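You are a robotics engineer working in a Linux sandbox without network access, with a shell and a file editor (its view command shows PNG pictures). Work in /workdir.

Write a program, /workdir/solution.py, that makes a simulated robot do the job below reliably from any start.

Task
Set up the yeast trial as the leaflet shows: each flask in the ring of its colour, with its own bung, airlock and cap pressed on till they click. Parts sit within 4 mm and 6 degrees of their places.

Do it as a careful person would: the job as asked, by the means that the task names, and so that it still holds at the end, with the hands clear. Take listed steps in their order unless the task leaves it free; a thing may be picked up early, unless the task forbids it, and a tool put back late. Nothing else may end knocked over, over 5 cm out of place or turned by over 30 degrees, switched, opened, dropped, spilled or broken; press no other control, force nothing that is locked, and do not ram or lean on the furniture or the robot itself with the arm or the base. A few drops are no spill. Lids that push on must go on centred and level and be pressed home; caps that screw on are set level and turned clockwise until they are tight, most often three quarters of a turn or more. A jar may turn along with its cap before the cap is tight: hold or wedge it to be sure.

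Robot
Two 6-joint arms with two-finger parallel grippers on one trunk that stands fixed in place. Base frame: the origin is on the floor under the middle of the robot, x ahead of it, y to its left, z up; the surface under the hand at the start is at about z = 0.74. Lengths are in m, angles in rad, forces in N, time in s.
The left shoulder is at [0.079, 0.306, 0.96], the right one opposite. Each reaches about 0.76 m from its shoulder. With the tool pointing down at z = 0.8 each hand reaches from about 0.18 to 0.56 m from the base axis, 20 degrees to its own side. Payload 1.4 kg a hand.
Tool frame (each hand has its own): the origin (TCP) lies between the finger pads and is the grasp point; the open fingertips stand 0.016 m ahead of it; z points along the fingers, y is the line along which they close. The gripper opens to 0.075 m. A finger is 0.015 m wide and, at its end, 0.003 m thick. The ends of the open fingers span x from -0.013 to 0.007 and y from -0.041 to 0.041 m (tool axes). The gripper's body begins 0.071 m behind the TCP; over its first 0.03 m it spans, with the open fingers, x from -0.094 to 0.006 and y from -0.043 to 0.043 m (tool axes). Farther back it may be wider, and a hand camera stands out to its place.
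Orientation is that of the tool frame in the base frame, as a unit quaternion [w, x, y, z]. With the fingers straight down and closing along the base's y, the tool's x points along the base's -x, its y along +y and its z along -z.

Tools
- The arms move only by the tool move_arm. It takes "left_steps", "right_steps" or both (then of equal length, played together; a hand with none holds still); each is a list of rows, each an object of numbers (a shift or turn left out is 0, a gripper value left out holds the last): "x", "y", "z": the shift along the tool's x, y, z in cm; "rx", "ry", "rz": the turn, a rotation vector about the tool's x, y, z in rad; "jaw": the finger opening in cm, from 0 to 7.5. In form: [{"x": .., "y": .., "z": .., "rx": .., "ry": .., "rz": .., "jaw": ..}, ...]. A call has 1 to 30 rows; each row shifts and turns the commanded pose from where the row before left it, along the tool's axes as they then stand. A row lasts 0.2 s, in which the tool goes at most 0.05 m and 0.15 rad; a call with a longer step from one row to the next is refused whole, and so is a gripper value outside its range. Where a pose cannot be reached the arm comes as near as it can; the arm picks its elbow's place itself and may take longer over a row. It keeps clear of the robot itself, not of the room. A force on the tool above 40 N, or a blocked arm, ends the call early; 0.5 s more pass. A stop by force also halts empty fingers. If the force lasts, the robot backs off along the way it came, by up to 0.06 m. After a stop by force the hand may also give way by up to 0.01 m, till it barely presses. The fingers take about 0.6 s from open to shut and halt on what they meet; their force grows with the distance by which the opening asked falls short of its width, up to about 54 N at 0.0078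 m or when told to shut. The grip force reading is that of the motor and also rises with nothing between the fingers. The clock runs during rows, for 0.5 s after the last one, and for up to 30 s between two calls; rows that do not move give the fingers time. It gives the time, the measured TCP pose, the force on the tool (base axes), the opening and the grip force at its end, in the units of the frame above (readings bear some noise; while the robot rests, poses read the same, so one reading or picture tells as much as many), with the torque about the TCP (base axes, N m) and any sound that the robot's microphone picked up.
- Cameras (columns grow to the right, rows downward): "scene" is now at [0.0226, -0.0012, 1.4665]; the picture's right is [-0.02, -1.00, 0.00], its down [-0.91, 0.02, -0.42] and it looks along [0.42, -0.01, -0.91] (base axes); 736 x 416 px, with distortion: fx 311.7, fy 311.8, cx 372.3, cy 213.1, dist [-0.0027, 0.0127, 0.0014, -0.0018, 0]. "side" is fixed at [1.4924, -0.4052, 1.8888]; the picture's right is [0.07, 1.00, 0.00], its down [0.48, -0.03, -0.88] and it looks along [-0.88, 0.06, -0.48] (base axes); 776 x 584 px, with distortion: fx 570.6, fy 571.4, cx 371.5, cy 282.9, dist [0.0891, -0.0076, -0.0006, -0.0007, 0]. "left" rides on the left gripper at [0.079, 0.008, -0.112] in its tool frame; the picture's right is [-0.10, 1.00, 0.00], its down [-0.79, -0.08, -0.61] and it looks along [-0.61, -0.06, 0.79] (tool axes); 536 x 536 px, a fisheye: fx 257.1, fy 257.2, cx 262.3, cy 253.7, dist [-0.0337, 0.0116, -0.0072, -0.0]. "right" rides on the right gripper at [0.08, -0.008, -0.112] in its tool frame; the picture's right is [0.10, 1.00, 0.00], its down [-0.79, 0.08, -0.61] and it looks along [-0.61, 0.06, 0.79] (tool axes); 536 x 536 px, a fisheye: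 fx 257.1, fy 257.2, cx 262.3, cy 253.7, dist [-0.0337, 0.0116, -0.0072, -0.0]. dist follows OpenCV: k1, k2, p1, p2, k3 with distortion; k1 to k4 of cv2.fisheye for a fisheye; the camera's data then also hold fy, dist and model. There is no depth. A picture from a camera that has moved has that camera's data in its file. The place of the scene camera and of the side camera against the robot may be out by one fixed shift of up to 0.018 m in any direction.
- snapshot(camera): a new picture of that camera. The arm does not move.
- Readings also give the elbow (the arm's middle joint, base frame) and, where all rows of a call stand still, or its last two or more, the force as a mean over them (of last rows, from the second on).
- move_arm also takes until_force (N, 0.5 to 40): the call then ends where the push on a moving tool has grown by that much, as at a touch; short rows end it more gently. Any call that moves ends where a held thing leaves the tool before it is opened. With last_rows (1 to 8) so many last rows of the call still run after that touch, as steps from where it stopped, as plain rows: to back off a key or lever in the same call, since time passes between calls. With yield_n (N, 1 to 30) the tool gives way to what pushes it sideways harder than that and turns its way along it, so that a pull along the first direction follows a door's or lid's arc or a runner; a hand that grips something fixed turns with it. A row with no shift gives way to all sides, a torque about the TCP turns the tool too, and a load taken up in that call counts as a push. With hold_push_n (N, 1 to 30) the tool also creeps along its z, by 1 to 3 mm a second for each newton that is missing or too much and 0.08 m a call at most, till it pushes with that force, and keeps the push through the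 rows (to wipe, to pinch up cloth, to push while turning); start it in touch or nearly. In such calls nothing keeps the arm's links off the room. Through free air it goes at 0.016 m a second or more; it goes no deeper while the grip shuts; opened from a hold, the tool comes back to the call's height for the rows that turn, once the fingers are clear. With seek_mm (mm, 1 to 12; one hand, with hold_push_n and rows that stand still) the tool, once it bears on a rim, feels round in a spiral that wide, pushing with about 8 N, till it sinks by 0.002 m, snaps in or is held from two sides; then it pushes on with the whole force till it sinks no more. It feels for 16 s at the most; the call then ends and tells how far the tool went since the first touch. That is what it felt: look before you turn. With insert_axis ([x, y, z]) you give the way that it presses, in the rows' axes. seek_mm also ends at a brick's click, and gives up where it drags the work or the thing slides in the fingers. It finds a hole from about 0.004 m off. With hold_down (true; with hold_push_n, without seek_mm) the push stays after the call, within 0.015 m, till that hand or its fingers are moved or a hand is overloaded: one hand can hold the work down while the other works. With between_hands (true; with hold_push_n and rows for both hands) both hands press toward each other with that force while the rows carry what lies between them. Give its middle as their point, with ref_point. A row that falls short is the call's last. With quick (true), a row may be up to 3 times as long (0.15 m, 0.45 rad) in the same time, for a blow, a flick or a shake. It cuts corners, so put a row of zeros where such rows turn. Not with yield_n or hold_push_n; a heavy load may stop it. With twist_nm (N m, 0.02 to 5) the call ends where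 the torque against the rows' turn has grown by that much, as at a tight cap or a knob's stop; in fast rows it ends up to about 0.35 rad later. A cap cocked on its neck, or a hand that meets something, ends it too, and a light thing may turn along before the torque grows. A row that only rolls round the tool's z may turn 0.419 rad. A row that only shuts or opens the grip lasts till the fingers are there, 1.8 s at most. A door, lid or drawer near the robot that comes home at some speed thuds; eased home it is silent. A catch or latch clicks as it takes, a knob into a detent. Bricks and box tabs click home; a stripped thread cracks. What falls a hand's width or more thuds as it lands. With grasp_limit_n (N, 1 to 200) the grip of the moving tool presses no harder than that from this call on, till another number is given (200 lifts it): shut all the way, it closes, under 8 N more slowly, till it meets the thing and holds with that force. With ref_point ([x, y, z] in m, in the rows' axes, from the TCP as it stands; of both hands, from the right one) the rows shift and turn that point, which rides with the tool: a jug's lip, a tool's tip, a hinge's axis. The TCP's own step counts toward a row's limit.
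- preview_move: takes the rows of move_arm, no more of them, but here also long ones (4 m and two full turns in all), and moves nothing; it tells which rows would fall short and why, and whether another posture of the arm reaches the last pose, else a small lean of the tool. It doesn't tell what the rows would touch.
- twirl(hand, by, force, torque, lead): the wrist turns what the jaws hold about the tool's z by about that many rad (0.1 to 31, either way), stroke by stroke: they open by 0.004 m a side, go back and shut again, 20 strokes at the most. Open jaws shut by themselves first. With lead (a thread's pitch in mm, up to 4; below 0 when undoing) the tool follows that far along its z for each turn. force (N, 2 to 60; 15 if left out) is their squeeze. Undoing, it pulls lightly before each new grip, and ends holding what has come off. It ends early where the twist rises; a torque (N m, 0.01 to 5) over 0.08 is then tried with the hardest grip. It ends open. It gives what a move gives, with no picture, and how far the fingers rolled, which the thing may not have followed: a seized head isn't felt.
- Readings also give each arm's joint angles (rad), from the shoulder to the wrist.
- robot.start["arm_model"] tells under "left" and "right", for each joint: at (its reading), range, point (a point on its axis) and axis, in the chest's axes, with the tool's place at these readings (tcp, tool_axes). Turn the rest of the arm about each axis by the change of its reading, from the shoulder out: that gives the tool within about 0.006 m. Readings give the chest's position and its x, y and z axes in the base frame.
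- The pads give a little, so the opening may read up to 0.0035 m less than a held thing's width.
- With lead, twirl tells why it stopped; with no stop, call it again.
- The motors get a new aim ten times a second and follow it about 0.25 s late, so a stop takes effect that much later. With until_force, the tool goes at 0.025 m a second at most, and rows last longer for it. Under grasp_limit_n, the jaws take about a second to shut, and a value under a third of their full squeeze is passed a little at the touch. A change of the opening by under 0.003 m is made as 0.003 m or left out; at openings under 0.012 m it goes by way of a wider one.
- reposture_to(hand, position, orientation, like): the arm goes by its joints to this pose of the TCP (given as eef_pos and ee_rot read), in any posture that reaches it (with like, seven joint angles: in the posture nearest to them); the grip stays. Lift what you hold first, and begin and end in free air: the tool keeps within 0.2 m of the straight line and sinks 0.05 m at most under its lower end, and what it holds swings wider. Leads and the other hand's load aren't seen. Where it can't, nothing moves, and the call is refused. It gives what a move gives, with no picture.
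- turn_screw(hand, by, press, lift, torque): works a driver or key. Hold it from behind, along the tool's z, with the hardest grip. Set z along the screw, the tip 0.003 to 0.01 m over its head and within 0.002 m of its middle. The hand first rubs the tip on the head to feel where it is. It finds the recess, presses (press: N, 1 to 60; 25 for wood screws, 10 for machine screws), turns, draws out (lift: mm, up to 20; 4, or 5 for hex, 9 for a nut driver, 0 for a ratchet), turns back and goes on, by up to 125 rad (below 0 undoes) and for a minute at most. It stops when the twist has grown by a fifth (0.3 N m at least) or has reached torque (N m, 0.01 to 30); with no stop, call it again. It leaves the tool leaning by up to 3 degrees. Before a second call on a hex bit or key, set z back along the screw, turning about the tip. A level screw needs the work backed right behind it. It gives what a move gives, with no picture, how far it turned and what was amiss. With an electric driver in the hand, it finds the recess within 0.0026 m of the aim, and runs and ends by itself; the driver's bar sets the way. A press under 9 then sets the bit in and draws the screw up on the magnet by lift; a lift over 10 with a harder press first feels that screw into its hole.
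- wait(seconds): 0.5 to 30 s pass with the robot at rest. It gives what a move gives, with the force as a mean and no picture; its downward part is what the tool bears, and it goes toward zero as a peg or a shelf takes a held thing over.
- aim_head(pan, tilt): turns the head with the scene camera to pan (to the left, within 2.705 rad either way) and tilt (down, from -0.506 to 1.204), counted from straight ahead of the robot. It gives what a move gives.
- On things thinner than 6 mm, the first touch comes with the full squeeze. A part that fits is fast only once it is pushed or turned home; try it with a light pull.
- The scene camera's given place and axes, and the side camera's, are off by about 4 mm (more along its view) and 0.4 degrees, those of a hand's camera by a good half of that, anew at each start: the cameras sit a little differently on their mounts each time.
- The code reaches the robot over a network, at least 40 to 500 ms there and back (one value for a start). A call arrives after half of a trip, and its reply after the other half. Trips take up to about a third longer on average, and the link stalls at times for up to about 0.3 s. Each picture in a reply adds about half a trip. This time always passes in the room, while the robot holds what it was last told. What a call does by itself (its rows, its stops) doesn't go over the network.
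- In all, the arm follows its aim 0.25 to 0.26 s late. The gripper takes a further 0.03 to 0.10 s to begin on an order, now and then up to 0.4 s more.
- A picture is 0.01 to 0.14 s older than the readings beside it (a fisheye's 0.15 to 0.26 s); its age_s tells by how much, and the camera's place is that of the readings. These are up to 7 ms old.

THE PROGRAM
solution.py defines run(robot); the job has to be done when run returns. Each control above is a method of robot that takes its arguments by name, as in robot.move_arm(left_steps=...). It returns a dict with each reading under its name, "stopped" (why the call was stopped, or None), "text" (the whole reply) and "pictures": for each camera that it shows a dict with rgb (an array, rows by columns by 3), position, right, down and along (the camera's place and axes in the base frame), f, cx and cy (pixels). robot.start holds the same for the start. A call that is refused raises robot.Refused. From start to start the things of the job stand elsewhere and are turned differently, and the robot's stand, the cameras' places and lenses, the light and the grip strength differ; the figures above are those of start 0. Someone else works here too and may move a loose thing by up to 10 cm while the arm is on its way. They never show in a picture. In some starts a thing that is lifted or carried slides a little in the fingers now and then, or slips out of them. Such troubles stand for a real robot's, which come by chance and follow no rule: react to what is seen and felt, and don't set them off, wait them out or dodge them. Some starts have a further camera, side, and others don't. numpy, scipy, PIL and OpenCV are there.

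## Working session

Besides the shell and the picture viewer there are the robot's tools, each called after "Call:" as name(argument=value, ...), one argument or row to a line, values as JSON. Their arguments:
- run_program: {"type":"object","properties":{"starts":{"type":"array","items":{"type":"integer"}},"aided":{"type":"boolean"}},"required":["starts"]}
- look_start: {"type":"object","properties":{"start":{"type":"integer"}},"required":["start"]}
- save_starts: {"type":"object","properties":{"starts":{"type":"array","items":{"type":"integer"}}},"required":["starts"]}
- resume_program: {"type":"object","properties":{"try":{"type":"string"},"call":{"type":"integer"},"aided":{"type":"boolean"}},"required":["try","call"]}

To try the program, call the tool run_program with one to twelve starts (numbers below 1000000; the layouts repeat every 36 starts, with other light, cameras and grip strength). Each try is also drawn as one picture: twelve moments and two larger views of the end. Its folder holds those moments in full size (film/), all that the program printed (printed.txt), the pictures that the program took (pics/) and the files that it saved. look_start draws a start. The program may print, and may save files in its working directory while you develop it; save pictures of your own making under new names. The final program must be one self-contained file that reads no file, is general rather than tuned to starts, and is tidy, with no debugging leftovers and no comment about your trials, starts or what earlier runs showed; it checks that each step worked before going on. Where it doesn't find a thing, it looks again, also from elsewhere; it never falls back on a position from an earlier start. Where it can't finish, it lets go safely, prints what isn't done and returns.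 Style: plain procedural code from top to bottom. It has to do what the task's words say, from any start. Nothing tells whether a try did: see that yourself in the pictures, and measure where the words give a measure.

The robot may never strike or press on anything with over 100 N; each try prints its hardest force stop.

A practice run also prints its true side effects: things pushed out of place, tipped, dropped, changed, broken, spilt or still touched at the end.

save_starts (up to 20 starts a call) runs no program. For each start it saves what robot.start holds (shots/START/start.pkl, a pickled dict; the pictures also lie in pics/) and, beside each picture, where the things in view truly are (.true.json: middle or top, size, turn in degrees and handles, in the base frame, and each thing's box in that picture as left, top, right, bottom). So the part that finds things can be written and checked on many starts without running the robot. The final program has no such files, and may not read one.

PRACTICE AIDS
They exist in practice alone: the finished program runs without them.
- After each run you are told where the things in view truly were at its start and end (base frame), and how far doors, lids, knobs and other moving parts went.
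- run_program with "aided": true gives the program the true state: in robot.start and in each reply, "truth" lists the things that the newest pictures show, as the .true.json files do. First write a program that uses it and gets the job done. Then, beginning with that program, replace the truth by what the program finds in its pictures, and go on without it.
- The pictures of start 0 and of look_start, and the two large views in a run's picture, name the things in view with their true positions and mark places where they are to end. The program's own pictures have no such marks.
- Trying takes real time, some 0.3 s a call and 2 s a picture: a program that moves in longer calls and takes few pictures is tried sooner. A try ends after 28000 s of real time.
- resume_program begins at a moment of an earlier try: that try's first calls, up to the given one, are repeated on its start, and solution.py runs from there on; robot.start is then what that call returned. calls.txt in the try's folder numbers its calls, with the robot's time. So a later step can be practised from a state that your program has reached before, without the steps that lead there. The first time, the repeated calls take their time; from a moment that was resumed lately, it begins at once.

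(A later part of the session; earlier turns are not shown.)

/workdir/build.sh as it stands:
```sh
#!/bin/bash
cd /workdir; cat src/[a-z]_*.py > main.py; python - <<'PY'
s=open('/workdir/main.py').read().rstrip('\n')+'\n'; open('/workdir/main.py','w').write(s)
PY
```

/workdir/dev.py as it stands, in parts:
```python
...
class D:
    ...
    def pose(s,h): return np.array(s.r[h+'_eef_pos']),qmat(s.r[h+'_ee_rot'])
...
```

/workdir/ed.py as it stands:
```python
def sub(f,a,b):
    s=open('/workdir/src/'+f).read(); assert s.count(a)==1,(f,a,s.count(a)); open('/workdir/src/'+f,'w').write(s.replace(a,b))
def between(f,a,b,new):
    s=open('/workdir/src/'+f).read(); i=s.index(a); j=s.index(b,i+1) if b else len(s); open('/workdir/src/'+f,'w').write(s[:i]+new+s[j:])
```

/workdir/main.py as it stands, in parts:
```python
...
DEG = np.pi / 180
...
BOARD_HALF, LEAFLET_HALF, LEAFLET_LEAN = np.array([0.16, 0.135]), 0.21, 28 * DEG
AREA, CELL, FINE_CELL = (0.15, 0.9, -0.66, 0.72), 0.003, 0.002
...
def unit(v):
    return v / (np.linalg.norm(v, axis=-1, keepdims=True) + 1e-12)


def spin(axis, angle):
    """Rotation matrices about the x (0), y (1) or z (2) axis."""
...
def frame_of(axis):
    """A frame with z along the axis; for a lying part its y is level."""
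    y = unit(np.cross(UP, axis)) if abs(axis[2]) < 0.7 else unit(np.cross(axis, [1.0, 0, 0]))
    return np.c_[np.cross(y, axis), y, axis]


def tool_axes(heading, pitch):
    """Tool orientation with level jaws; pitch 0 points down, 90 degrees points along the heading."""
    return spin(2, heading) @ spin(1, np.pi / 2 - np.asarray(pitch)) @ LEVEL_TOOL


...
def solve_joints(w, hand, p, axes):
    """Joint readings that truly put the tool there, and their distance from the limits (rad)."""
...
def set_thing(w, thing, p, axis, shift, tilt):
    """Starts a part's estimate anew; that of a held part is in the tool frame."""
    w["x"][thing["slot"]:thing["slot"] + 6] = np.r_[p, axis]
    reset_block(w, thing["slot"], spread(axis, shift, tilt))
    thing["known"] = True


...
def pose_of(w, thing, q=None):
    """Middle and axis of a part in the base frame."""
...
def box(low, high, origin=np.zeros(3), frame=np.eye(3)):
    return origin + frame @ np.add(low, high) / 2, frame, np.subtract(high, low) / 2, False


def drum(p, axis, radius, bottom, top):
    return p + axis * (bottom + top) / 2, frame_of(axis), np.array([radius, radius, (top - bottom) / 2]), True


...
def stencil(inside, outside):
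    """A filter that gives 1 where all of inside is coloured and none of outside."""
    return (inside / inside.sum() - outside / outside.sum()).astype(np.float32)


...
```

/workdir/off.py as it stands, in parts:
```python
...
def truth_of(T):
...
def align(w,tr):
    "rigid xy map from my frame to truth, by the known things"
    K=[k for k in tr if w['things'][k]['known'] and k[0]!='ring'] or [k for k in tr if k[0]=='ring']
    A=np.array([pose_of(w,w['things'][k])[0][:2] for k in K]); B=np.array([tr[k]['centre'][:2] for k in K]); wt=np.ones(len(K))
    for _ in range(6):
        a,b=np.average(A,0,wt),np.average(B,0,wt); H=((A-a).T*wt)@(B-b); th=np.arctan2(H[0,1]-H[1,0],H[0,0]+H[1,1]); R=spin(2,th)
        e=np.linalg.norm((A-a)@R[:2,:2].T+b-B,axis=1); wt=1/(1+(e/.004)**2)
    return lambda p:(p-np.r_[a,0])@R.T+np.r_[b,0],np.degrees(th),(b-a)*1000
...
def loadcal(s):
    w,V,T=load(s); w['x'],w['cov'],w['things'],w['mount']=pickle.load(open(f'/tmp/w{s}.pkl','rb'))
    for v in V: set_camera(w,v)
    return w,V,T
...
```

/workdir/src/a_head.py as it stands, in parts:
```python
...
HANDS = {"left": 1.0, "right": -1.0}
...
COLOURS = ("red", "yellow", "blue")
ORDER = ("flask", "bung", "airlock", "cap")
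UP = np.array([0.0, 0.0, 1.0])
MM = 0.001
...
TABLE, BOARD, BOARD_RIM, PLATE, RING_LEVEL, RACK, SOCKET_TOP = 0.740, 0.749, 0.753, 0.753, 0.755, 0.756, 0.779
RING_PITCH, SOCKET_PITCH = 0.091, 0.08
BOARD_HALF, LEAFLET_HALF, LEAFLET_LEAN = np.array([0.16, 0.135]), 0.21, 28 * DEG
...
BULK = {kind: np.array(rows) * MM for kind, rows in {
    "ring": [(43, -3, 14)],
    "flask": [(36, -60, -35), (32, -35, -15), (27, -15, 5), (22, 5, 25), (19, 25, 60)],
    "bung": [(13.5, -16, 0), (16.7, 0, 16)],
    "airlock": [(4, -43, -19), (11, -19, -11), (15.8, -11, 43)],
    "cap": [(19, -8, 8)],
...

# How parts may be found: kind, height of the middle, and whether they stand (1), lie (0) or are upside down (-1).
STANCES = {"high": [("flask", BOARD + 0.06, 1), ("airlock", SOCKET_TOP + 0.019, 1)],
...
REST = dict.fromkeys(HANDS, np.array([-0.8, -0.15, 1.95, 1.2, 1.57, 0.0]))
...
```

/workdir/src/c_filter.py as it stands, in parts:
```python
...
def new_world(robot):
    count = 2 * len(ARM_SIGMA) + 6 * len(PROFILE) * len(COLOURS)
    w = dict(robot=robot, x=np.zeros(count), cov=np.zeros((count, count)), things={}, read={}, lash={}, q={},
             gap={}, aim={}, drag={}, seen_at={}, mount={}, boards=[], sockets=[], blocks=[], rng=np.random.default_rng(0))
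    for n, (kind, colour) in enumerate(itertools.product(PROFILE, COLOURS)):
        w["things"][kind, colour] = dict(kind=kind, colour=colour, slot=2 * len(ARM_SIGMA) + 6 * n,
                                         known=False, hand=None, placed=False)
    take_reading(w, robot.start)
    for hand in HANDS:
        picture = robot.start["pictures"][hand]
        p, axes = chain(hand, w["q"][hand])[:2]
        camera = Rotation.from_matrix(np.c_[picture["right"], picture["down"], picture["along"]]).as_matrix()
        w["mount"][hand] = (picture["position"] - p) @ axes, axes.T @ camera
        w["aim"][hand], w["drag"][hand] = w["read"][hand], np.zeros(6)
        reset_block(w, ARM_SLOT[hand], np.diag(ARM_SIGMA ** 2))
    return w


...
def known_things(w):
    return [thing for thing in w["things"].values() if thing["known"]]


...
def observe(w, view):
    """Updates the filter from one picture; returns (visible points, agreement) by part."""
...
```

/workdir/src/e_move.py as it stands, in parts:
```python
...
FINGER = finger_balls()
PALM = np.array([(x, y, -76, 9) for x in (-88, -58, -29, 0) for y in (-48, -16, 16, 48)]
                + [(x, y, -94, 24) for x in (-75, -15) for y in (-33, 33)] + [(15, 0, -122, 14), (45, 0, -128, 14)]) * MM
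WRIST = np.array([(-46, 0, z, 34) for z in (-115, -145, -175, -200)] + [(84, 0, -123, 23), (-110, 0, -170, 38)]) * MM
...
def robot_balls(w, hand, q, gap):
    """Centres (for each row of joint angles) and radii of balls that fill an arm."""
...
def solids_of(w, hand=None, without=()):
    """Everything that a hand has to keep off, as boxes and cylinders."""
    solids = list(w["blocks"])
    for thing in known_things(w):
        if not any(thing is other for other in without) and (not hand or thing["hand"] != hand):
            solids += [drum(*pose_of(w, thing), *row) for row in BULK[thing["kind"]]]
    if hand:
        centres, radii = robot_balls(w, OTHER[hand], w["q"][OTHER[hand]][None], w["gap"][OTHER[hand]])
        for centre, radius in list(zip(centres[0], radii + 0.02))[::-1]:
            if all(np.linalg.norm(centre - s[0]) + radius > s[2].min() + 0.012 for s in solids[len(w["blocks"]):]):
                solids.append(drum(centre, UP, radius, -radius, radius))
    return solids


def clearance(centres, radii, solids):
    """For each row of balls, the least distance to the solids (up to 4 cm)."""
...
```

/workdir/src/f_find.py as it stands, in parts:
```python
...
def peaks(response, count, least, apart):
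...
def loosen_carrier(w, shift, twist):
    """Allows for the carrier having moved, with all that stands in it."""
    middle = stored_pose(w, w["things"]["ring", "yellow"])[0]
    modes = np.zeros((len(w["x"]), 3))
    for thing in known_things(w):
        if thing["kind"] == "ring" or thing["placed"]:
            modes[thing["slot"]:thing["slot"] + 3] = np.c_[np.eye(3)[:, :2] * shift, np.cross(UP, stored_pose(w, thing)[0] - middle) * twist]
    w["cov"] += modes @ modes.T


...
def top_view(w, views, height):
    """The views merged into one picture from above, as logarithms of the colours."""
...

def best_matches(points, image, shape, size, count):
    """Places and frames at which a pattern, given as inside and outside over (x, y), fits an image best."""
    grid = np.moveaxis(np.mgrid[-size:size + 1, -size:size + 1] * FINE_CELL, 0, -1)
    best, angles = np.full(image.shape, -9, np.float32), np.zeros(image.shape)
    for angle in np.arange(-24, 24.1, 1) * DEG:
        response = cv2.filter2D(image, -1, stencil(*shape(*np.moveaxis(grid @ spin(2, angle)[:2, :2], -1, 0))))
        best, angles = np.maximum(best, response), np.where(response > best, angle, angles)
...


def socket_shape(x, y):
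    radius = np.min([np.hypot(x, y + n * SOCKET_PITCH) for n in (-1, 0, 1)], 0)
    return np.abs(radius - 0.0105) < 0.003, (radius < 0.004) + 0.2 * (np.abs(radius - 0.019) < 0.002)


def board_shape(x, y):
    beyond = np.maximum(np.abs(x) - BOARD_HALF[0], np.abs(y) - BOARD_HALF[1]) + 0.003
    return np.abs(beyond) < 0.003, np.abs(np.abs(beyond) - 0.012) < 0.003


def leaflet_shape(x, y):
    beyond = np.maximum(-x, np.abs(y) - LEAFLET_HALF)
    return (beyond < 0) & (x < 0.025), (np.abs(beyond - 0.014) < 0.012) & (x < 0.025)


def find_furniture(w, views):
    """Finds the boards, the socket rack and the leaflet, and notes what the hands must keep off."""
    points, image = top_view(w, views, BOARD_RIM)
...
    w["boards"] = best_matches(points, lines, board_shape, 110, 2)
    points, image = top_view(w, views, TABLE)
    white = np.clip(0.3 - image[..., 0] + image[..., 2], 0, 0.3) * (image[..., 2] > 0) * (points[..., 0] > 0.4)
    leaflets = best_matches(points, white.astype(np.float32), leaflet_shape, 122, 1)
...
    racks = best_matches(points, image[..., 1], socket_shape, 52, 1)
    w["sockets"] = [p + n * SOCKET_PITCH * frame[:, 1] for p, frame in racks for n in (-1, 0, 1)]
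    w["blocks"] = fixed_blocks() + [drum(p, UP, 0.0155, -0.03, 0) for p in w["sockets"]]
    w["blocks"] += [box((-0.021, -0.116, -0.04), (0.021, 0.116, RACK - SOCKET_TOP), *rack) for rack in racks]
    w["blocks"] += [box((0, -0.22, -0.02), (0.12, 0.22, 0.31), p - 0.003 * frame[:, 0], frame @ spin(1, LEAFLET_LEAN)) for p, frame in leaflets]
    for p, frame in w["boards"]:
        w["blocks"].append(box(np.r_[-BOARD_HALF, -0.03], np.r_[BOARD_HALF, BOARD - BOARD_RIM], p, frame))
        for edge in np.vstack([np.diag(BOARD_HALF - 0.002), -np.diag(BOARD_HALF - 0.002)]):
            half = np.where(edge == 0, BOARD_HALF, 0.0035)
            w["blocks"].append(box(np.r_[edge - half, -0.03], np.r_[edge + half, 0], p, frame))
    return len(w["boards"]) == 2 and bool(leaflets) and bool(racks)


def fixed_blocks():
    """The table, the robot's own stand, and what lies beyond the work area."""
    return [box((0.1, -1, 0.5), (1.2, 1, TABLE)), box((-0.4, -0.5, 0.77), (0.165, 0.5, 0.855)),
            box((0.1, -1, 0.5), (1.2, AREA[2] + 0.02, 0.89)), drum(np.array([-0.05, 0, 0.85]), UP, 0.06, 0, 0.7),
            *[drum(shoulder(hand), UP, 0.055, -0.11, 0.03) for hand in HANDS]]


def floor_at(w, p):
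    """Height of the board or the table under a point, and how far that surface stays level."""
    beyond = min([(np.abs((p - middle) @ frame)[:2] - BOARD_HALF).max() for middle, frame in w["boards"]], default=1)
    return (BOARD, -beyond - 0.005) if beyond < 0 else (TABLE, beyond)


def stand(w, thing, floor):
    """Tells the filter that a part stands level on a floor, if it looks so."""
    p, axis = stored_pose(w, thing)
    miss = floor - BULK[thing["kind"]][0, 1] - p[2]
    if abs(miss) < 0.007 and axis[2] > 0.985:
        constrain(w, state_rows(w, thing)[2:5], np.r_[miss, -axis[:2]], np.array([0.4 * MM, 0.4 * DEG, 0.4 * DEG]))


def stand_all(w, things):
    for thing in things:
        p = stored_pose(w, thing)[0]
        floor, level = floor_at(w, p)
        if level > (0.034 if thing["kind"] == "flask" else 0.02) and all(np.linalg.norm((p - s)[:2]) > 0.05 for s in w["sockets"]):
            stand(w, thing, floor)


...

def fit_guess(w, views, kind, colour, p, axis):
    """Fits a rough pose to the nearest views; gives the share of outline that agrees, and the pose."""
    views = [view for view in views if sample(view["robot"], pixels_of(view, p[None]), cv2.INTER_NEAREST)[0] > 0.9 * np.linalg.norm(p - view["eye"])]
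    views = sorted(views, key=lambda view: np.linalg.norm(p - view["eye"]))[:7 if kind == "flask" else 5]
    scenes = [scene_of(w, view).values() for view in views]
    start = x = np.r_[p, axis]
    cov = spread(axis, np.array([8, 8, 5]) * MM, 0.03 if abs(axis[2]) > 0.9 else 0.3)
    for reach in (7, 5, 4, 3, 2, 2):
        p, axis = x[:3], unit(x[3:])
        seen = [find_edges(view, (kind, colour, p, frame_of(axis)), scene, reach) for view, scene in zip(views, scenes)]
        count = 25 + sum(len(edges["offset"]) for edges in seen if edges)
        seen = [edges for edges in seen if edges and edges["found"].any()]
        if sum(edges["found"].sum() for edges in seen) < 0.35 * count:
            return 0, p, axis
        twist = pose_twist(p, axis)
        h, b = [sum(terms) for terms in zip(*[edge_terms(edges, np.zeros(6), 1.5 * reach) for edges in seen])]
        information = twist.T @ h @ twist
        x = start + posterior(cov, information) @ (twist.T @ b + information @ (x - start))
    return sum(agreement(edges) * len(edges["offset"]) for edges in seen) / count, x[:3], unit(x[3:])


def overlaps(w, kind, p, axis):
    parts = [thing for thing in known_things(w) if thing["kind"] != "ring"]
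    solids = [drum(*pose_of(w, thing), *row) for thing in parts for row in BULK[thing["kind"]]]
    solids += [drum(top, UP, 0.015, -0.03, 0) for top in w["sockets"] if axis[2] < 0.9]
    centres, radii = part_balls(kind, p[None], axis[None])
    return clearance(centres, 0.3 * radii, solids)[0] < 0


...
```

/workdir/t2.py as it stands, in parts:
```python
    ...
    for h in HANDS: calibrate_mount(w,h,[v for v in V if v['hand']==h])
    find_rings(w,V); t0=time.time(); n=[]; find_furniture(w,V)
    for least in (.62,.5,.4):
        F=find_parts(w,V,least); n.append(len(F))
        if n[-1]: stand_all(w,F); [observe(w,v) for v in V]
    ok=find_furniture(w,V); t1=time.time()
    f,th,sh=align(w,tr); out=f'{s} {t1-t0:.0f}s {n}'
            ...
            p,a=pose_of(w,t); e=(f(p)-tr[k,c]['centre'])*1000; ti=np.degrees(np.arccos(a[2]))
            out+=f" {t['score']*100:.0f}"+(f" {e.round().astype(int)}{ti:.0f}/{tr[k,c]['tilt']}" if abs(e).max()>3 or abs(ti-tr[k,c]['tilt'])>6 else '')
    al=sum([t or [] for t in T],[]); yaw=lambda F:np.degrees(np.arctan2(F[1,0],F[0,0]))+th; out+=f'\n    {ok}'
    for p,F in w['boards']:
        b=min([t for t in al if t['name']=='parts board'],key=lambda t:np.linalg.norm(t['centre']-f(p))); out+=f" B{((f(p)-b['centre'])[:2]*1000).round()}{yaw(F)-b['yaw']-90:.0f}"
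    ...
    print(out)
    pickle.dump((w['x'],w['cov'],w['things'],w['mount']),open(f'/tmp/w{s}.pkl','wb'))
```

```bash
cd /workdir; python - <<'EOF'
from ed import *
between('f_find.py','def find_furniture','def fixed_blocks','''def find_rack(w, views):
    points, image = top_view(w, views, SOCKET_TOP)
    for p, frame in best_matches(points, image[..., 1], socket_shape, 52, 1):
        w["sockets"] = [p + n * SOCKET_PITCH * frame[:, 1] for n in (-1, 0, 1)]
        w["rack"] = [drum(top, UP, 0.0155, -0.03, 0) for top in w["sockets"]]
        w["rack"].append(box((-0.021, -0.116, -0.04), (0.021, 0.116, RACK - SOCKET_TOP), p, frame))


def find_furniture(w, views):
    """Finds the boards and the leaflet, and notes what the hands must keep off."""
    points, image = top_view(w, views, TABLE + 0.004)
    lines = np.clip(cv2.GaussianBlur(image[..., 1], (0, 0), 3) - image[..., 1], 0, 0.1)
    white = np.clip(0.3 - image[..., 0] + image[..., 2], 0, 0.3) * (image[..., 2] > 0) * (points[..., 0] > 0.4)
    leaflets = best_matches(points, white.astype(np.float32), leaflet_shape, 122, 1)
    w["boards"] = best_matches(points * [1, 1, 0] + [0.003, 0, 0], lines, board_shape, 110, 2)
    w["blocks"] = fixed_blocks() + w["rack"]
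    w["blocks"] += [box((0, -0.22, -0.02), (0.12, 0.22, 0.31), p, frame @ spin(1, LEAFLET_LEAN)) for p, frame in leaflets]
    for p, frame in w["boards"]:
        w["blocks"].append(box(np.r_[-BOARD_HALF, TABLE - 0.02], np.r_[BOARD_HALF, BOARD], p, frame))
        for edge in np.vstack([np.diag(BOARD_HALF - 0.002), -np.diag(BOARD_HALF - 0.002)]):
            half = np.where(edge == 0, BOARD_HALF, 0.004)
            w["blocks"].append(box(np.r_[edge - half, TABLE - 0.02], np.r_[edge + half, BOARD_RIM], p, frame))
    return len(w["boards"]) == 2 and bool(leaflets)


''')
sub('c_filter.py','sockets=[], ','sockets=[], rack=[], ')
sub('f_find.py','abs(miss) < 0.007','abs(miss) < 0.005')
sub('f_find.py','''    solids += [drum(top, UP, 0.015, -0.03, 0) for top in w["sockets"] if axis[2] < 0.9]
''','''    solids += w["rack"][:3] if axis[2] < 0.9 else []
''')
sub('f_find.py','np.arange(-24, 24.1, 1)','np.arange(-18, 18.1, 1)')
sub('a_head.py','0.091, 0.08','0.0912, 0.08')
s=open('t2.py').read()
s=s.replace("n=[]; find_furniture(w,V)","n=[]; find_rack(w,V)").replace("stand_all(w,F); ","").replace("ok=find_furniture(w,V);","ok=find_furniture(w,V); stand_all(w,[t for t in known_things(w) if t['kind'] in ('flask','bung','cap')]); [observe(w,v) for v in V]; find_rack(w,V); ok=find_furniture(w,V);")
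s=s.replace("(w['x'],w['cov'],w['things'],w['mount'])","w|dict(robot=None)").replace('''f" {t['score']*100:.0f}"+''','').replace("out+=f'\\n    {ok}'","out+=f' {ok}'")
open('t2.py','w').write(s)
s=open('off.py').read().replace("w['x'],w['cov'],w['things'],w['mount']=pickle","w=pickle"); open('off.py','w').write(s)
EOF
./build.sh; export OPENBLAS_NUM_THREADS=1; python t2.py 0 1 2 3 4 5 > /tmp/o1 & python t2.py 6 7 8 9 10 11 > /tmp/o2; wait; cat /tmp/o1 /tmp/o2 | tr -s ' ' 
```

```text
0 26s [10, 2, 0] | | [-1 2 5]2/0 [0 1 4]3/0 [-1 0 4]98/75 | | True B[ 4. -1.]0 B[ 311. -353.]4 S[63. -0.] L[-93. 4.]-1 scale 1.0028 0.4 [-3. -2.]
1 24s [11, 1, 0] | | | | True B[ 7. -1.]-0 B[ 2. -0.]-1 S[65. -2.] L[-94. -4.]-0 scale 1.0033 -0.0 [9. 2.]
2 25s [10, 2, 0] | | | | True B[ 4. -2.]0 B[2. 1.]0 S[63. -0.] L[-95. -3.]0 scale 1.0042 0.0 [ 4. -4.]
3 21s [11, 1, 0] | | | | True B[ 5. -2.]0 B[ 2. -1.]1 S[64. -1.] L[-97. -1.]0 scale 1.0031 0.1 [7. 0.]
4 23s [11, 1, 0] | | | | True B[ 7. -1.]1 B[ 6. -1.]1 S[63. -1.] L[-96. -0.]1 scale 1.0052 -0.2 [-3. -5.]
5 29s [9, 2, 1] | [1 1 3]1/0 | | | True B[7. 1.]0 B[ 2. -263.]0 S[64. -1.] L[-96. -2.]1 scale 1.0011 0.3 [2. 3.]
6 25s [11, 1, 0] | | | | True B[ 4. -2.]-0 B[3. 0.]1 S[63. -1.] L[-97. 0.]-0 scale 1.0031 -0.2 [ 8. -3.]
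7 26s [10, 2, 0] | | | | True B[ 3. -1.]0 B[ 3. -1.]0 S[64. 1.] L[-95. 2.]0 scale 0.9999 0.4 [7. 3.]
8 25s [10, 2, 0] | | | [-3 0 -5]83/90 | True B[3. 1.]-0 B[ 3. -0.]-0 S[62. 0.] L[-96. -4.]-0 scale 1.0011 -0.1 [ 1. -0.]
9 24s [8, 4, 0] | | | | True B[ 3. -1.]-1 B[6. 3.]-1 S[62. 0.] L[-96. -1.]-1 scale 1.0022 0.4 [5. 5.]
10 22s [10, 2, 0] | | [-2 1 3]93/90 | | True B[2. 0.]0 B[ 7. -1.]0 S[64. -1.] L[-95. 1.]0 scale 1.0037 0.5 [-4. 2.]
11 25s [10, 2, 0] | | [-2 1 -7]6/0 | | True B[3. 0.]-1 B[2. 0.]0 S[64. 0.] L[-94. -0.]0 scale 1.0018 0.4 [1. 7.]
```

```bash
cd /workdir; cat > t3.py <<'EOF'
from off import *
def resp(image,shape,size=110):
    grid = np.moveaxis(np.mgrid[-size:size + 1, -size:size + 1] * FINE_CELL, 0, -1); best=np.full(image.shape,-9,np.float32)
    for a in np.arange(-12,12.1,1)*DEG: best=np.maximum(best,cv2.filter2D(image,-1,stencil(*shape(*np.moveaxis(grid@spin(2,a)[:2,:2],-1,0)))))
    return best
def sh(ins,wd,out):
    def f(x,y):
        b=np.maximum(abs(x)-.16,abs(y)-.135)+ins; return abs(b)<wd,abs(abs(b)-out)<.003
    return f
def step(x,y):
    b=np.maximum(abs(x)-.16,abs(y)-.135); return abs(b-.008)<.006,abs(b+.008)<.006
for s in map(int,sys.argv[1:]):
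    w,V,T=loadcal(s); tr=truth_of(T); f,th,_=align(w,tr); al=sum([t or [] for t in T],[]); B={t['size'][2]:t['centre'] for t in al if t['name']=='parts board'}; out=f'{s}'
    for z in (.744,.75):
        P,im=top_view(w,V,z); L=im[...,1]; lines=np.clip(cv2.GaussianBlur(L,(0,0),3)-L,0,.1)
        for r in (resp(lines,sh(.003,.003,.012)),resp(np.clip(L-cv2.GaussianBlur(L,(0,0),8),-.08,.08),step)):
            D=[np.linalg.norm((f(P)-b)[...,:2],axis=-1) for b in B.values()]; far=np.min(D,0)>.03
            out+=' | '+' '.join(f'{r[d<.012].max()*1000:.0f}' for d in D)+f' ({r[far].max()*1000:.0f})'+str(np.array([(f(P)-b)[d<.012][r[d<.012].argmax()][:2] for d,b in zip(D,B.values())]).ravel().round(3)*1000)
    print(out)
EOF
export OPENBLAS_NUM_THREADS=1; python t3.py 0 1 2 3 4 5 > /tmp/o1 & python t3.py 6 7 8 9 10 11 > /tmp/o2; wait; cat /tmp/o1 /tmp/o2 | tr -s ' ' | tr -d '.'
```

```text
0 | 57 40 (59)[ 1 -1 4 -0] | 58 31 (68)[ 3 -1 12 0] | 51 51 (45)[-3 3 -2 -0] | 64 35 (65)[-1 3 8 -2]
1 | 59 51 (58)[ 4 -3 -1 -0] | 61 51 (96)[10 -1 -3 -2] | 73 62 (50)[-4 -1 -5 -0] | 70 68 (92)[-2 1 -5 -4]
2 | 59 46 (46)[-1 -2 -1 1] | 47 46 (92)[ 9 0 -9 -1] | 59 70 (46)[-5 2 -3 -1] | 62 65 (96)[-5 2 -5 -1]
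3 | 53 67 (41)[-1 -1 -0 -2] | 58 66 (100)[-1 -3 4 0] | 67 68 (42)[-5 -1 -4 0] | 78 76 (97)[-5 -3 -4 2]
4 | 45 56 (45)[ 3 1 4 -1] | 48 49 (74)[ 9 1 10 -1] | 60 62 (40)[-5 -1 -4 1] | 61 64 (84)[-3 -1 -4 -1]
5 | 47 58 (43)[-0 0 4 1] | 41 61 (69)[8 0 8 1] | 67 70 (47)[-4 0 -4 1] | 58 76 (69)[-4 -2 -4 3]
6 | 48 63 (47)[-0 0 -3 -2] | 41 67 (72)[-2 0 1 0] | 59 66 (42)[-4 4 -7 2] | 57 84 (72)[-4 2 -5 2]
7 | 60 58 (44)[-2 -1 -2 -3] | 72 66 (65)[-2 -3 -2 -1] | 57 61 (45)[-4 -1 -4 1] | 81 79 (68)[-4 -5 -4 1]
8 | 48 65 (46)[-2 -0 -2 1] | 43 70 (66)[-4 -0 -2 1] | 59 73 (49)[-4 2 -6 5] | 58 80 (67)[-4 -0 -6 5]
9 | 55 51 (41)[ 0 -3 3 1] | 49 23 (89)[10 -2 11 1] | 73 59 (48)[-6 -1 -5 3] | 75 39 (88)[ -6 1 -3 -11]
10 | 55 57 (51)[-2 -1 -1 0] | 54 57 (78)[ 8 3 -7 0] | 59 66 (46)[-4 3 -5 0] | 62 68 (82)[-4 5 -5 -4]
11 | 64 51 (52)[ 2 -2 -1 0] | 52 63 (90)[ 0 2 -1 -2] | 65 49 (52)[-4 2 -5 2] | 66 66 (86)[-4 4 -5 -4]
```

```bash
cd /workdir; python - <<'EOF'
from ed import *
between('f_find.py','''    points, image = top_view(w, views, TABLE + 0.004)''','''    w["blocks"] = fixed''','''    points, image = top_view(w, views, BOARD)
    on_table = cv2.erode((cv2.medianBlur(np.uint8(image[..., 1] > -0.4), 31) * image.any(-1)), np.ones((11, 11)))
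    lines = np.clip(cv2.GaussianBlur(image[..., 1], (0, 0), 3) - image[..., 1], 0, 0.1) * on_table
    white = np.clip(0.3 - image[..., 0] + image[..., 2], 0, 0.3) * (image[..., 2] > 0) * (points[..., 0] > 0.4)
    leaflets = best_matches(points + [0.005, 0, TABLE - BOARD], white.astype(np.float32), leaflet_shape, 122, 1)
    w["boards"] = best_matches(points + [0.002, 0, -BOARD], lines, board_shape, 110, 2)
''')
s=open('t3.py').read()
s=s.replace("(.744,.75)","(.749,)").replace("0,.1)\n","0,.1)*cv2.erode((cv2.medianBlur(np.uint8(L > -0.4), 31) * im.any(-1)), np.ones((11, 11)))\n").replace(",resp(np.clip(L-cv2.GaussianBlur(L,(0,0),8),-.08,.08),step))",",)")
open('t3.py','w').write(s)
EOF
./build.sh; export OPENBLAS_NUM_THREADS=1; python t3.py 0 1 2 3 4 5 > /tmp/o1 & python t3.py 6 7 8 9 10 11 > /tmp/o2; wait; cat /tmp/o1 /tmp/o2 | tr -s ' ' | tr -d '.' | paste - - -
```

```text
0 | 51 52 (38)[-1 1 -2 -0]	1 | 73 53 (47)[-4 -1 -5 -2]	2 | 61 68 (46)[-5 2 -3 -1]
3 | 69 74 (39)[-5 -1 -4 0]	4 | 57 66 (39)[-3 -1 -4 -1]	5 | 66 68 (48)[-4 -2 -4 1]
6 | 58 61 (38)[-4 4 -5 0]	7 | 44 64 (42)[-4 -1 -4 -1]	8 | 62 67 (45)[-4 -0 -4 3]
9 | 73 56 (43)[-4 -1 -5 3]	10 | 61 68 (40)[-4 3 -3 0]	11 | 63 50 (49)[-4 0 -5 0]
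```

```bash
cd /workdir; python - <<'EOF'
from ed import *
between('f_find.py','def best_matches','def find_rack','''def best_matches(points, image, shape, size, count):
    """Places and frames at which a pattern (pieces, each an inside and an outside) fits an image best."""
    grid = np.moveaxis(np.mgrid[-size:size + 1, -size:size + 1] * FINE_CELL, 0, -1)
    best, angles = np.full(image.shape, -9, np.float32), np.zeros(image.shape)
    for angle in np.arange(-18, 18.1, 1) * DEG:
        pieces = shape(*np.moveaxis(grid @ spin(2, angle)[:2, :2], -1, 0))
        response = np.mean([np.sqrt(np.maximum(cv2.filter2D(image, -1, stencil(*piece)), 0)) for piece in pieces], 0) ** 2
        best, angles = np.maximum(best, response), np.where(response > best, angle, angles)
    return [(points[cell], spin(2, angles[cell])) for cell in peaks(best, count, 0.015, 0.26 / FINE_CELL)]


def socket_shape(x, y):
    radii = [np.hypot(x, y + n * SOCKET_PITCH) for n in (-1, 0, 1)]
    return [(np.abs(r - 0.0105) < 0.003, (r < 0.004) + 0.2 * (np.abs(r - 0.019) < 0.002)) for r in radii]


def board_shape(x, y):
    sides = np.array([x, y, -x, -y]) - np.tile(BOARD_HALF, 2)[:, None, None] + 0.003
    beyond = sides.max(0)
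    return [((np.abs(beyond) < 0.003) & (side == beyond), (np.abs(np.abs(beyond) - 0.012) < 0.003) & (side == beyond)) for side in sides]


def leaflet_shape(x, y):
    beyond = np.maximum(-x, np.abs(y) - LEAFLET_HALF)
    return [((beyond < 0) & (x < 0.025), (np.abs(beyond - 0.014) < 0.012) & (x < 0.025))]


''')
sub('f_find.py','''    on_table = cv2.erode((cv2.medianBlur(np.uint8(image[..., 1] > -0.4), 31) * image.any(-1)), np.ones((11, 11)))
''','''    on_table = cv2.erode(cv2.medianBlur(np.uint8(image[..., 1] > -0.55), 31) * image.any(-1), np.ones((7, 7)))
''')
s=open('t2.py').read()
s=s.replace("find_rack(w,V); ok=find_furniture(w,V);","")
open('t2.py','w').write(s)
EOF
./build.sh; export OPENBLAS_NUM_THREADS=1; python t2.py 0 1 2 3 4 5 > /tmp/o1 & python t2.py 6 7 8 9 10 11 > /tmp/o2; wait; cat /tmp/o1 /tmp/o2 | tr -s ' ' 
```

```text
0 25s [10, 2, 0] | | [-1 0 1]99/75 | | True B[-0. -0.]0 B[-1. 1.]0 S[65. 2.] L[-92. -0.]-1 scale 1.0031 0.4 [-3. -2.]
1 21s [11, 1, 0] | | | | True B[ 0. -1.]-0 B[-1. -0.]-1 S[65. 0.] L[-97. -2.]-0 scale 1.0033 -0.0 [9. 2.]
2 27s [10, 2, 0] | | | | True B[-1. -1.]0 B[-3. 2.]0 S[63. -0.] L[-98. -1.]-1 scale 1.0046 0.0 [ 4. -4.]
3 21s [11, 1, 0] | | | | True B[-2. 0.]0 B[-1. -1.]1 S[62. 1.] L[-100. -1.]0 scale 1.0031 0.1 [7. 0.]
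4 21s [11, 1, 0] | | | | True B[-2. -1.]1 B[-1. -1.]1 S[63. -1.] L[-97. -0.]-0 scale 1.0052 -0.2 [-3. -5.]
5 26s [9, 2, 1] | | | | True B[-0. 1.]0 B[-0. 0.]-1 S[62. 1.] L[-99. -2.]1 scale 1.0013 0.3 [2. 3.]
6 18s [11, 1, 0] | | | | True B[-3. 0.]1 B[-2. 4.]-0 S[61. 1.] L[-98. -2.]-0 scale 1.0032 -0.2 [ 8. -3.]
7 24s [10, 2, 0] | | | | True B[-2. -1.]0 B[-2. -1.]0 S[64. 1.] L[-96. -2.]0 scale 0.9999 0.4 [7. 3.]
8 27s [10, 2, 0] | | | [-3 0 -5]83/90 | True B[-4. 5.]-0 B[-2. -0.]-1 S[64. 0.] L[-99. -4.]-0 scale 1.0011 -0.1 [ 1. -0.]
9 29s [8, 4, 0] | | | | True B[-2. -1.]0 B[-1. 1.]-1 S[62. 0.] L[-97. 1.]-1 scale 1.0022 0.4 [5. 5.]
10 20s [10, 2, 0] | | [-2 1 3]93/90 | | True B[-1. 0.]-1 B[-2. 3.]0 S[66. -1.] L[-96. 1.]0 scale 1.0037 0.5 [-4. 2.]
11 26s [10, 2, 0] | | [-2 1 -7]6/0 | | True B[-2. 0.]-1 B[-3. 0.]-1 S[62. -0.] L[-94. 2.]0 scale 1.0018 0.4 [1. 7.]
```

```bash
cd /workdir
cat > src/g_plan.py <<'EOF'
# ---------------------------------------------------------------- choosing grips

def base_of(w, thing):
    """The part that a part goes into or onto."""
    return w["things"][(("ring",) + ORDER)[ORDER.index(thing["kind"])], thing["colour"]]


def seat_of(w, thing):
    """Where a part's middle and axis are once it is home."""
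    p, axis = pose_of(w, base_of(w, thing))
    return p + SEAT[thing["kind"]] * axis, axis


def grips_of(kind):
    """Ways to hold a part across its axis: its middle and axis in the tool frame, and a cost."""
    angle, rank = [v.ravel() for v in np.meshgrid(np.arange(-135, 136, 7.5) * DEG, range(len(GRIP_FEET[kind])))]
    height = np.array(GRIP_FEET[kind])[rank] + 0.008 * np.abs(np.cos(angle)) + 0.009 * np.abs(np.sin(angle))
    axis = UP @ tool_axes(0, angle)
    return PINCH - height[:, None] * axis, axis, 0.4 * rank


def holding_poses(middle, own_axis, p, axis, spins):
    """Tool poses, for each grip and each spin about the axis, at which a held part has this pose."""
    y = unit([0, 1, 0] - own_axis[:, 1:2] * own_axis)
    axes = frame_of(axis) @ spin(2, spins) @ np.stack([np.cross(y, own_axis), y, own_axis], 1)[:, None]
    return p - np.einsum("ksij,kj->ksi", axes, middle), axes


def rate_grips(w, hand, thing, grips, p, axis, rise, solids=None):
    """For each grip of a part at this pose: the least cost, and the spin and opening that give it."""
    lying = abs(axis[2]) < 0.7
    rolls = np.array([0, -10, 10, -20, 20, -30, 30]) * DEG
    spins = np.r_[rolls, rolls + np.pi] if lying else np.arange(0, 360, 10) * DEG
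    tool, axes = holding_poses(*grips[:2], p, axis, spins)
    shifts = [0 * tool, -0.02 * axes[..., 2], -BACK_OFF * axes[..., 2], 0 * tool + 0.02 * UP, 0 * tool + rise * UP]
    joints, margin = solve_joints(w, hand, tool + np.array(shifts), axes)
    margin = margin.min(0)
    usable = (margin > 0.04) & (axes[..., 2, 2] < 0.2)
    gaps = WIDTH[thing["kind"]] + np.array(SIDE_ROOM)
    cost = np.full((len(gaps),) + usable.shape, np.inf)
    own = [drum(p, axis, *row) for row in BULK[thing["kind"]]]
    solids = solids_of(w, hand, [thing]) if solids is None else solids
    under = [clearance((p - 0.004 * UP)[None, None], np.zeros(1), [s])[0] < 0.04 and np.linalg.norm((s[0] - p)[:2]) < 0.005
             or s[0][2] + s[2][2] < BOARD + 0.001 for s in solids]
    firm, loose = [[s for s, below in zip(solids, under) if below == wanted] for wanted in (True, False)]
    for n, gap in enumerate(gaps):
        q = joints[:, usable]
        centres, radii = robot_balls(w, hand, q.reshape(-1, 6), gap)
        centres = centres.reshape(*q.shape[:2], len(radii), 3).swapaxes(0, 1).reshape(q.shape[1], len(q) * len(radii), 3)
        body = np.tile(np.arange(len(radii)) >= 2 * len(FINGER), len(q))
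        radii = np.tile(radii + np.minimum(0.35 * (radii - radii.min()), 0.008), len(q))
        free = (clearance(centres, radii, firm) > 0.3 * MM) & (clearance(centres[:, body], radii[body], own) > 0)
        room = np.full(len(free), -1.0)
        room[free] = clearance(centres[free], radii, loose)
        cost[n][usable] = np.where(room > -3 * MM, 2.5 * np.exp(-np.maximum(room, -0.01) / 0.003) + 0.3 * np.exp(-room / 0.015) + 0.35 * n, np.inf)
    cost += 0.06 / np.maximum(margin, 0.04) + (6 * axes[..., 2, 1] ** 2 if lying else 0)
    cost = cost.swapaxes(0, 1).reshape(len(tool), -1)
    best = cost.argmin(1)
    return cost.min(1), spins[best % len(spins)], gaps[best // len(spins)]


def seating_cost(kind, own_axis):
    """Pressing is surest along the fingers, and the camera sees best from the side."""
    angle = np.arctan2(-own_axis[:, 0], -own_axis[:, 2])
    return np.where(angle < 0, 2, 0.2 if kind == "flask" else 1) * (angle / (np.pi / 2)) ** 2


def free_spots(w, thing):
    """Poses on the boards and between them where a part can be put down, with much room around."""
    kind = thing["kind"]
    middles = np.array([p for p, _ in w["boards"]])
    low, high = middles.min(0) - [0.12, 0.1, 0], middles.max(0) + [0.12, 0.1, 0]
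    solids = [s for s in solids_of(w, None, [thing]) if s[0][2] + s[2][2] > BOARD + 0.001]
    size = max(BULK[kind][:, 0].max(), 0.043 if kind == "airlock" else 0)
    spots = []
    for x, y in itertools.product(np.arange(max(low[0], 0.26), high[0], 0.025), np.arange(low[1], high[1], 0.025)):
        floor, level = floor_at(w, np.array([x, y, BOARD]))
        p = np.array([x, y, floor])
        room = clearance(p[None, None] + 0.012 * UP, np.array([size]), solids)[0]
        if level > size + 0.004 and room > 0.008:
            spots.append((room, p))
    chosen = []
    for room, p in sorted(spots, key=lambda spot: 0.03 * np.linalg.norm(spot[1][:2] - [0.4, 0]) - spot[0]):
        if all(np.linalg.norm(p - other) > 0.06 for other in chosen):
            chosen.append(p)
    poses = [(p - BULK[kind][0, 1] * UP, UP) for p in chosen if kind != "airlock"]
    if kind == "airlock" or pose_of(w, thing)[1][2] < -0.7:
        poses += [(p + (WIDTH[kind] / 2 + 0.5 * MM) * UP, spin(2, a)[:, 0]) for p in chosen for a in np.arange(0, 360, 30) * DEG]
    return poses


def best_move(w, hand, thing, grips, taking, goal, extra):
    """The cheapest way for a hand to take a part and bring it to a goal pose."""
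    keep = np.flatnonzero(np.isfinite(taking[0] + extra))
    if not len(keep):
        return dict(cost=np.inf)
    cost = taking[0][keep] + grips[2][keep] + extra[keep] + rate_grips(w, hand, thing, [g[keep] for g in grips], *goal, LIFT)[0]
    k = keep[cost.argmin()]
    return dict(cost=cost.min(), hand=hand, thing=thing, grip=[g[k:k + 1] for g in grips], spin=taking[1][k], gap=taking[2][k], goal=goal)


def plan_move(w, thing):
    """The next move of a part: to its seat, or else to a spot from which that can be done."""
    kind, grips = thing["kind"], grips_of(thing["kind"])
    taking = {hand: rate_grips(w, hand, thing, grips, *pose_of(w, thing), LIFT) for hand in HANDS}
    seating = {hand: rate_grips(w, hand, thing, grips, *seat_of(w, thing), LIFT)[0] + seating_cost(kind, grips[1]) for hand in HANDS}
    best = min((best_move(w, hand, thing, grips, taking[hand], seat_of(w, thing), seating_cost(kind, grips[1])) for hand in HANDS), key=lambda m: m["cost"])
    best["goal"] = None
    floor_cost = DETOUR + min(t[0].min() for t in taking.values()) + min(s.min() for s in seating.values())
    if best["cost"] < floor_cost + 1 or not np.isfinite(floor_cost):
        return best
    routes = []
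    for goal in free_spots(w, thing):
        floor = [box((-1, -1, 0), (1, 1, floor_at(w, goal[0])[0]))]
        costs = {hand: rough_costs(w, hand, grips, goal, floor) for hand in HANDS}
        first, second = [min(HANDS, key=lambda hand: (costs[hand] + known[hand]).min()) for known in ({h: taking[h][0] for h in HANDS}, seating)]
        routes.append(((costs[first] + taking[first][0]).min() + (costs[second] + seating[second]).min(), first, second, goal))
    for rough, first, second, goal in sorted(routes, key=lambda route: route[0] + w["rng"].uniform(0, 0.15))[:12]:
        if rough + DETOUR < best["cost"] - 0.2:
            keep = np.isfinite(seating[second])
            onward = (rate_grips(w, second, thing, [g[keep] for g in grips], *goal, LIFT)[0] + seating[second][keep]).min()
            move = best_move(w, first, thing, grips, taking[first], goal, np.full(len(grips[0]), onward + DETOUR))
            best = min(best, move, key=lambda m: m["cost"])
    return best


def rough_costs(w, hand, grips, goal, floor):
    """As the costs of rate_grips(), by reach and by the camera's height alone."""
    spins = np.array([0, np.pi]) if abs(goal[1][2]) < 0.7 else np.arange(0, 360, 20) * DEG
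    tool, axes = holding_poses(*grips[:2], *goal, spins)
    margin = solve_joints(w, hand, np.array([tool, tool + LIFT * UP]), axes)[1].min(0)
    lowest = np.min([tool[..., 2] + axes[..., 2, :] @ ball[:3] - ball[3] for ball in np.vstack([WRIST, PALM[:1]])], 0)
    return np.where((margin > 0.04) & (lowest > BOARD + 0.01), 0.06 / np.maximum(margin, 0.04), np.inf).min(1)


EOF
python - <<'EOF'
from ed import *
sub('a_head.py','# How parts may be found','''# Height of each part's middle over that of the part under it once it is home, and how deep it goes in.
SEAT = dict(flask=0.058, bung=0.0594, airlock=0.0334, cap=0.0375)
DEPTH = dict(flask=0.014, bung=0.017, airlock=0.024, cap=0.013)
# Gripping: the width taken, the heights on the part down to which the fingers may reach, and the pads' middle.
WIDTH = dict(flask=0.037, bung=0.0334, airlock=0.0312, cap=0.0378)
GRIP_FEET = dict(flask=[0.029], bung=[0.003], airlock=[0.004, 0.018], cap=[-0.0058, -0.002])
PINCH = np.array([-0.002, 0.0, 0.008])
SIDE_ROOM = (0.018, 0.008)
BACK_OFF, LIFT, DETOUR = 0.05, 0.055, 1.5
# How parts may be found''')
sub('e_move.py','''    for thing in known_things(w):
        if not any(''','''    rings = [pose_of(w, thing)[0] for thing in known_things(w) if thing["kind"] == "ring"]
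    if rings:
        along = rings[2] - rings[0]
        solids.append(box((-0.142, -0.057, -0.03), (0.142, 0.057, PLATE - RING_LEVEL), rings[1], spin(2, np.arctan2(along[1], along[0]))))
    for thing in known_things(w):
        if not any(''')
sub('e_move.py','''        for centre, radius in list(zip(centres[0], radii + 0.02))[::-1]:
            if all(np.linalg.norm(centre - s[0]) + radius > s[2].min() + 0.012 for s in solids[len(w["blocks"]):]):
                solids.append(drum(centre, UP, radius, -radius, radius))
''','''        kept = []
        for centre, radius in list(zip(centres[0], radii + 0.025))[::-1]:
            if all(np.linalg.norm(centre - other) + radius > size + 0.015 for other, size in kept):
                kept.append((centre, radius))
        solids += [drum(centre, UP, 0.9 * radius, -0.9 * radius, 0.9 * radius) for centre, radius in kept]
''')
sub('g_plan.py','''        floor = [box((-1, -1, 0), (1, 1, floor_at(w, goal[0])[0]))]
''','')
sub('g_plan.py','rough_costs(w, hand, grips, goal, floor) for','rough_costs(w, hand, grips, goal) for')
sub('g_plan.py','def rough_costs(w, hand, grips, goal, floor):','def rough_costs(w, hand, grips, goal):')
sub('g_plan.py','p, axis, rise, solids=None):','p, axis):')
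sub('g_plan.py','0 * tool + rise * UP]','0 * tool + LIFT * UP]')
sub('g_plan.py','solids_of(w, hand, [thing]) if solids is None else solids','solids_of(w, hand, [thing])')
s=open('src/g_plan.py').read().replace(', LIFT)',')'); open('src/g_plan.py','w').write(s)
EOF
./build.sh; cat > t4.py <<'EOF'
from off import *
def gam(m): a=m['grip'][1][0]; return np.degrees(np.arctan2(-a[0],-a[2]))
for s in map(int,sys.argv[1:]):
    w,V,T=loadcal(s); t0=time.time(); out=f'{s}'
    for h in HANDS: w['q'][h]=REST[h]
    for k in ORDER:
        out+=' |'
        for t in sorted([w['things'][k,c] for c in COLOURS],key=lambda t:-seat_of(w,t)[0][0]):
            out+=' '
            for n in range(3):
                m=plan_move(w,t)
                if not np.isfinite(m['cost']): out+='NONE'; break
                out+=f"{m['hand'][0].upper()}{gam(m):.0f}({m['cost']:.1f})"
                if m['goal'] is None: break
                set_thing(w,t,*m['goal'],.001,.01)
            set_thing(w,t,*seat_of(w,t),.001,.01); t['placed']=True
    print(out,f'{time.time()-t0:.0f}s',flush=True)
EOF
export OPENBLAS_NUM_THREADS=1; python t4.py 0 1 2 3 4 5 > /tmp/o1 & python t4.py 6 7 8 9 10 11 > /tmp/o2; wait; cat /tmp/o1 /tmp/o2
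```

```text
0 | L38(0.2) L30(0.2) L30(0.2) | NONE L23(0.3) L15(0.4) | R75(1.5) L128(3.5)L53(0.7) R68(1.2) | R23(0.5) R30(0.4) R30(0.7) 18s
1 | L53(0.3) L30(0.2) L30(0.2) | L38(0.4) L23(0.4) L15(0.3) | R90(1.8) R128(3.6)L68(0.9) NONE | R30(2.3)L45(0.5) L53(1.5) L30(0.5) 16s
2 | L53(0.3) L38(0.2) L38(0.2) | L38(0.8) L30(0.3) L23(0.3) | R135(3.3)R82(1.1) R90(1.9) R-45(1.0) | L53(2.2) L45(0.6) R38(0.6) 7s
3 | L45(0.2) L45(0.3) L30(0.2) | L38(0.5) L30(0.3) L15(0.3) | L75(2.9) R-52(2.3) R68(1.1) | R45(1.0) R45(0.6) R45(0.5) 7s
4 | L53(0.3) L38(0.2) L30(0.2) | L45(0.6) L30(0.4) L23(0.3) | R120(3.3)R75(1.0) R-60(4.6)L68(0.8) R68(1.0) | NONE L53(1.8) R45(0.9) 11s
5 | L53(0.3) L38(0.2) L30(0.2) | R38(0.4) L30(0.4) L23(0.3) | R75(1.7) R-52(1.1) R-52(1.6) | R38(0.5) R30(0.4) R30(1.4) 9s
6 | L45(0.3) L38(0.2) L38(0.2) | L45(0.5) L30(0.4) L15(0.4) | R-60(1.6) R53(1.3) R-60(2.4) | R30(1.2) R30(0.5) R23(0.3) 11s
7 | L45(0.3) L30(0.2) L30(0.2) | L38(0.5) L23(0.4) L15(0.3) | R82(1.7) R-52(2.0) L-38(0.8) | R45(0.9) R-30(1.0) R38(0.8) 13s
8 | L38(0.3) L38(0.2) L38(0.2) | R38(0.4) L30(0.4) L30(0.4) | R120(4.1)R68(0.8) R-38(0.8) R-52(1.2) | R45(2.2) R30(0.4) R23(0.4) 12s
9 | L60(0.5) L53(0.3) L38(0.2) | R45(0.6) R30(0.4) L30(0.3) | R60(0.8) R90(2.1) R-45(5.6) | R38(0.6) R30(0.4) R23(0.4) 7s
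10 | L45(0.3) L38(0.2) L45(0.3) | L38(0.5) L-52(1.4) L30(0.4) | R75(1.4) R128(3.1)R60(0.8) R-52(3.3) | R23(2.3)L45(0.6) R53(2.5) L38(0.5) 11s
11 | L30(0.2) L30(0.2) L23(0.3) | L23(0.4) L23(0.3) L23(0.5) | R-52(1.9) R90(2.4) L-38(1.3) | R38(0.7) R30(0.5) R30(0.4) 12s
```

```bash
cd /workdir; wc -l src/*.py
```

```text
   78 src/a_head.py
  124 src/b_kin.py
  178 src/c_filter.py
  225 src/d_pic.py
  224 src/e_move.py
  285 src/f_find.py
  134 src/g_plan.py
 1248 total
```

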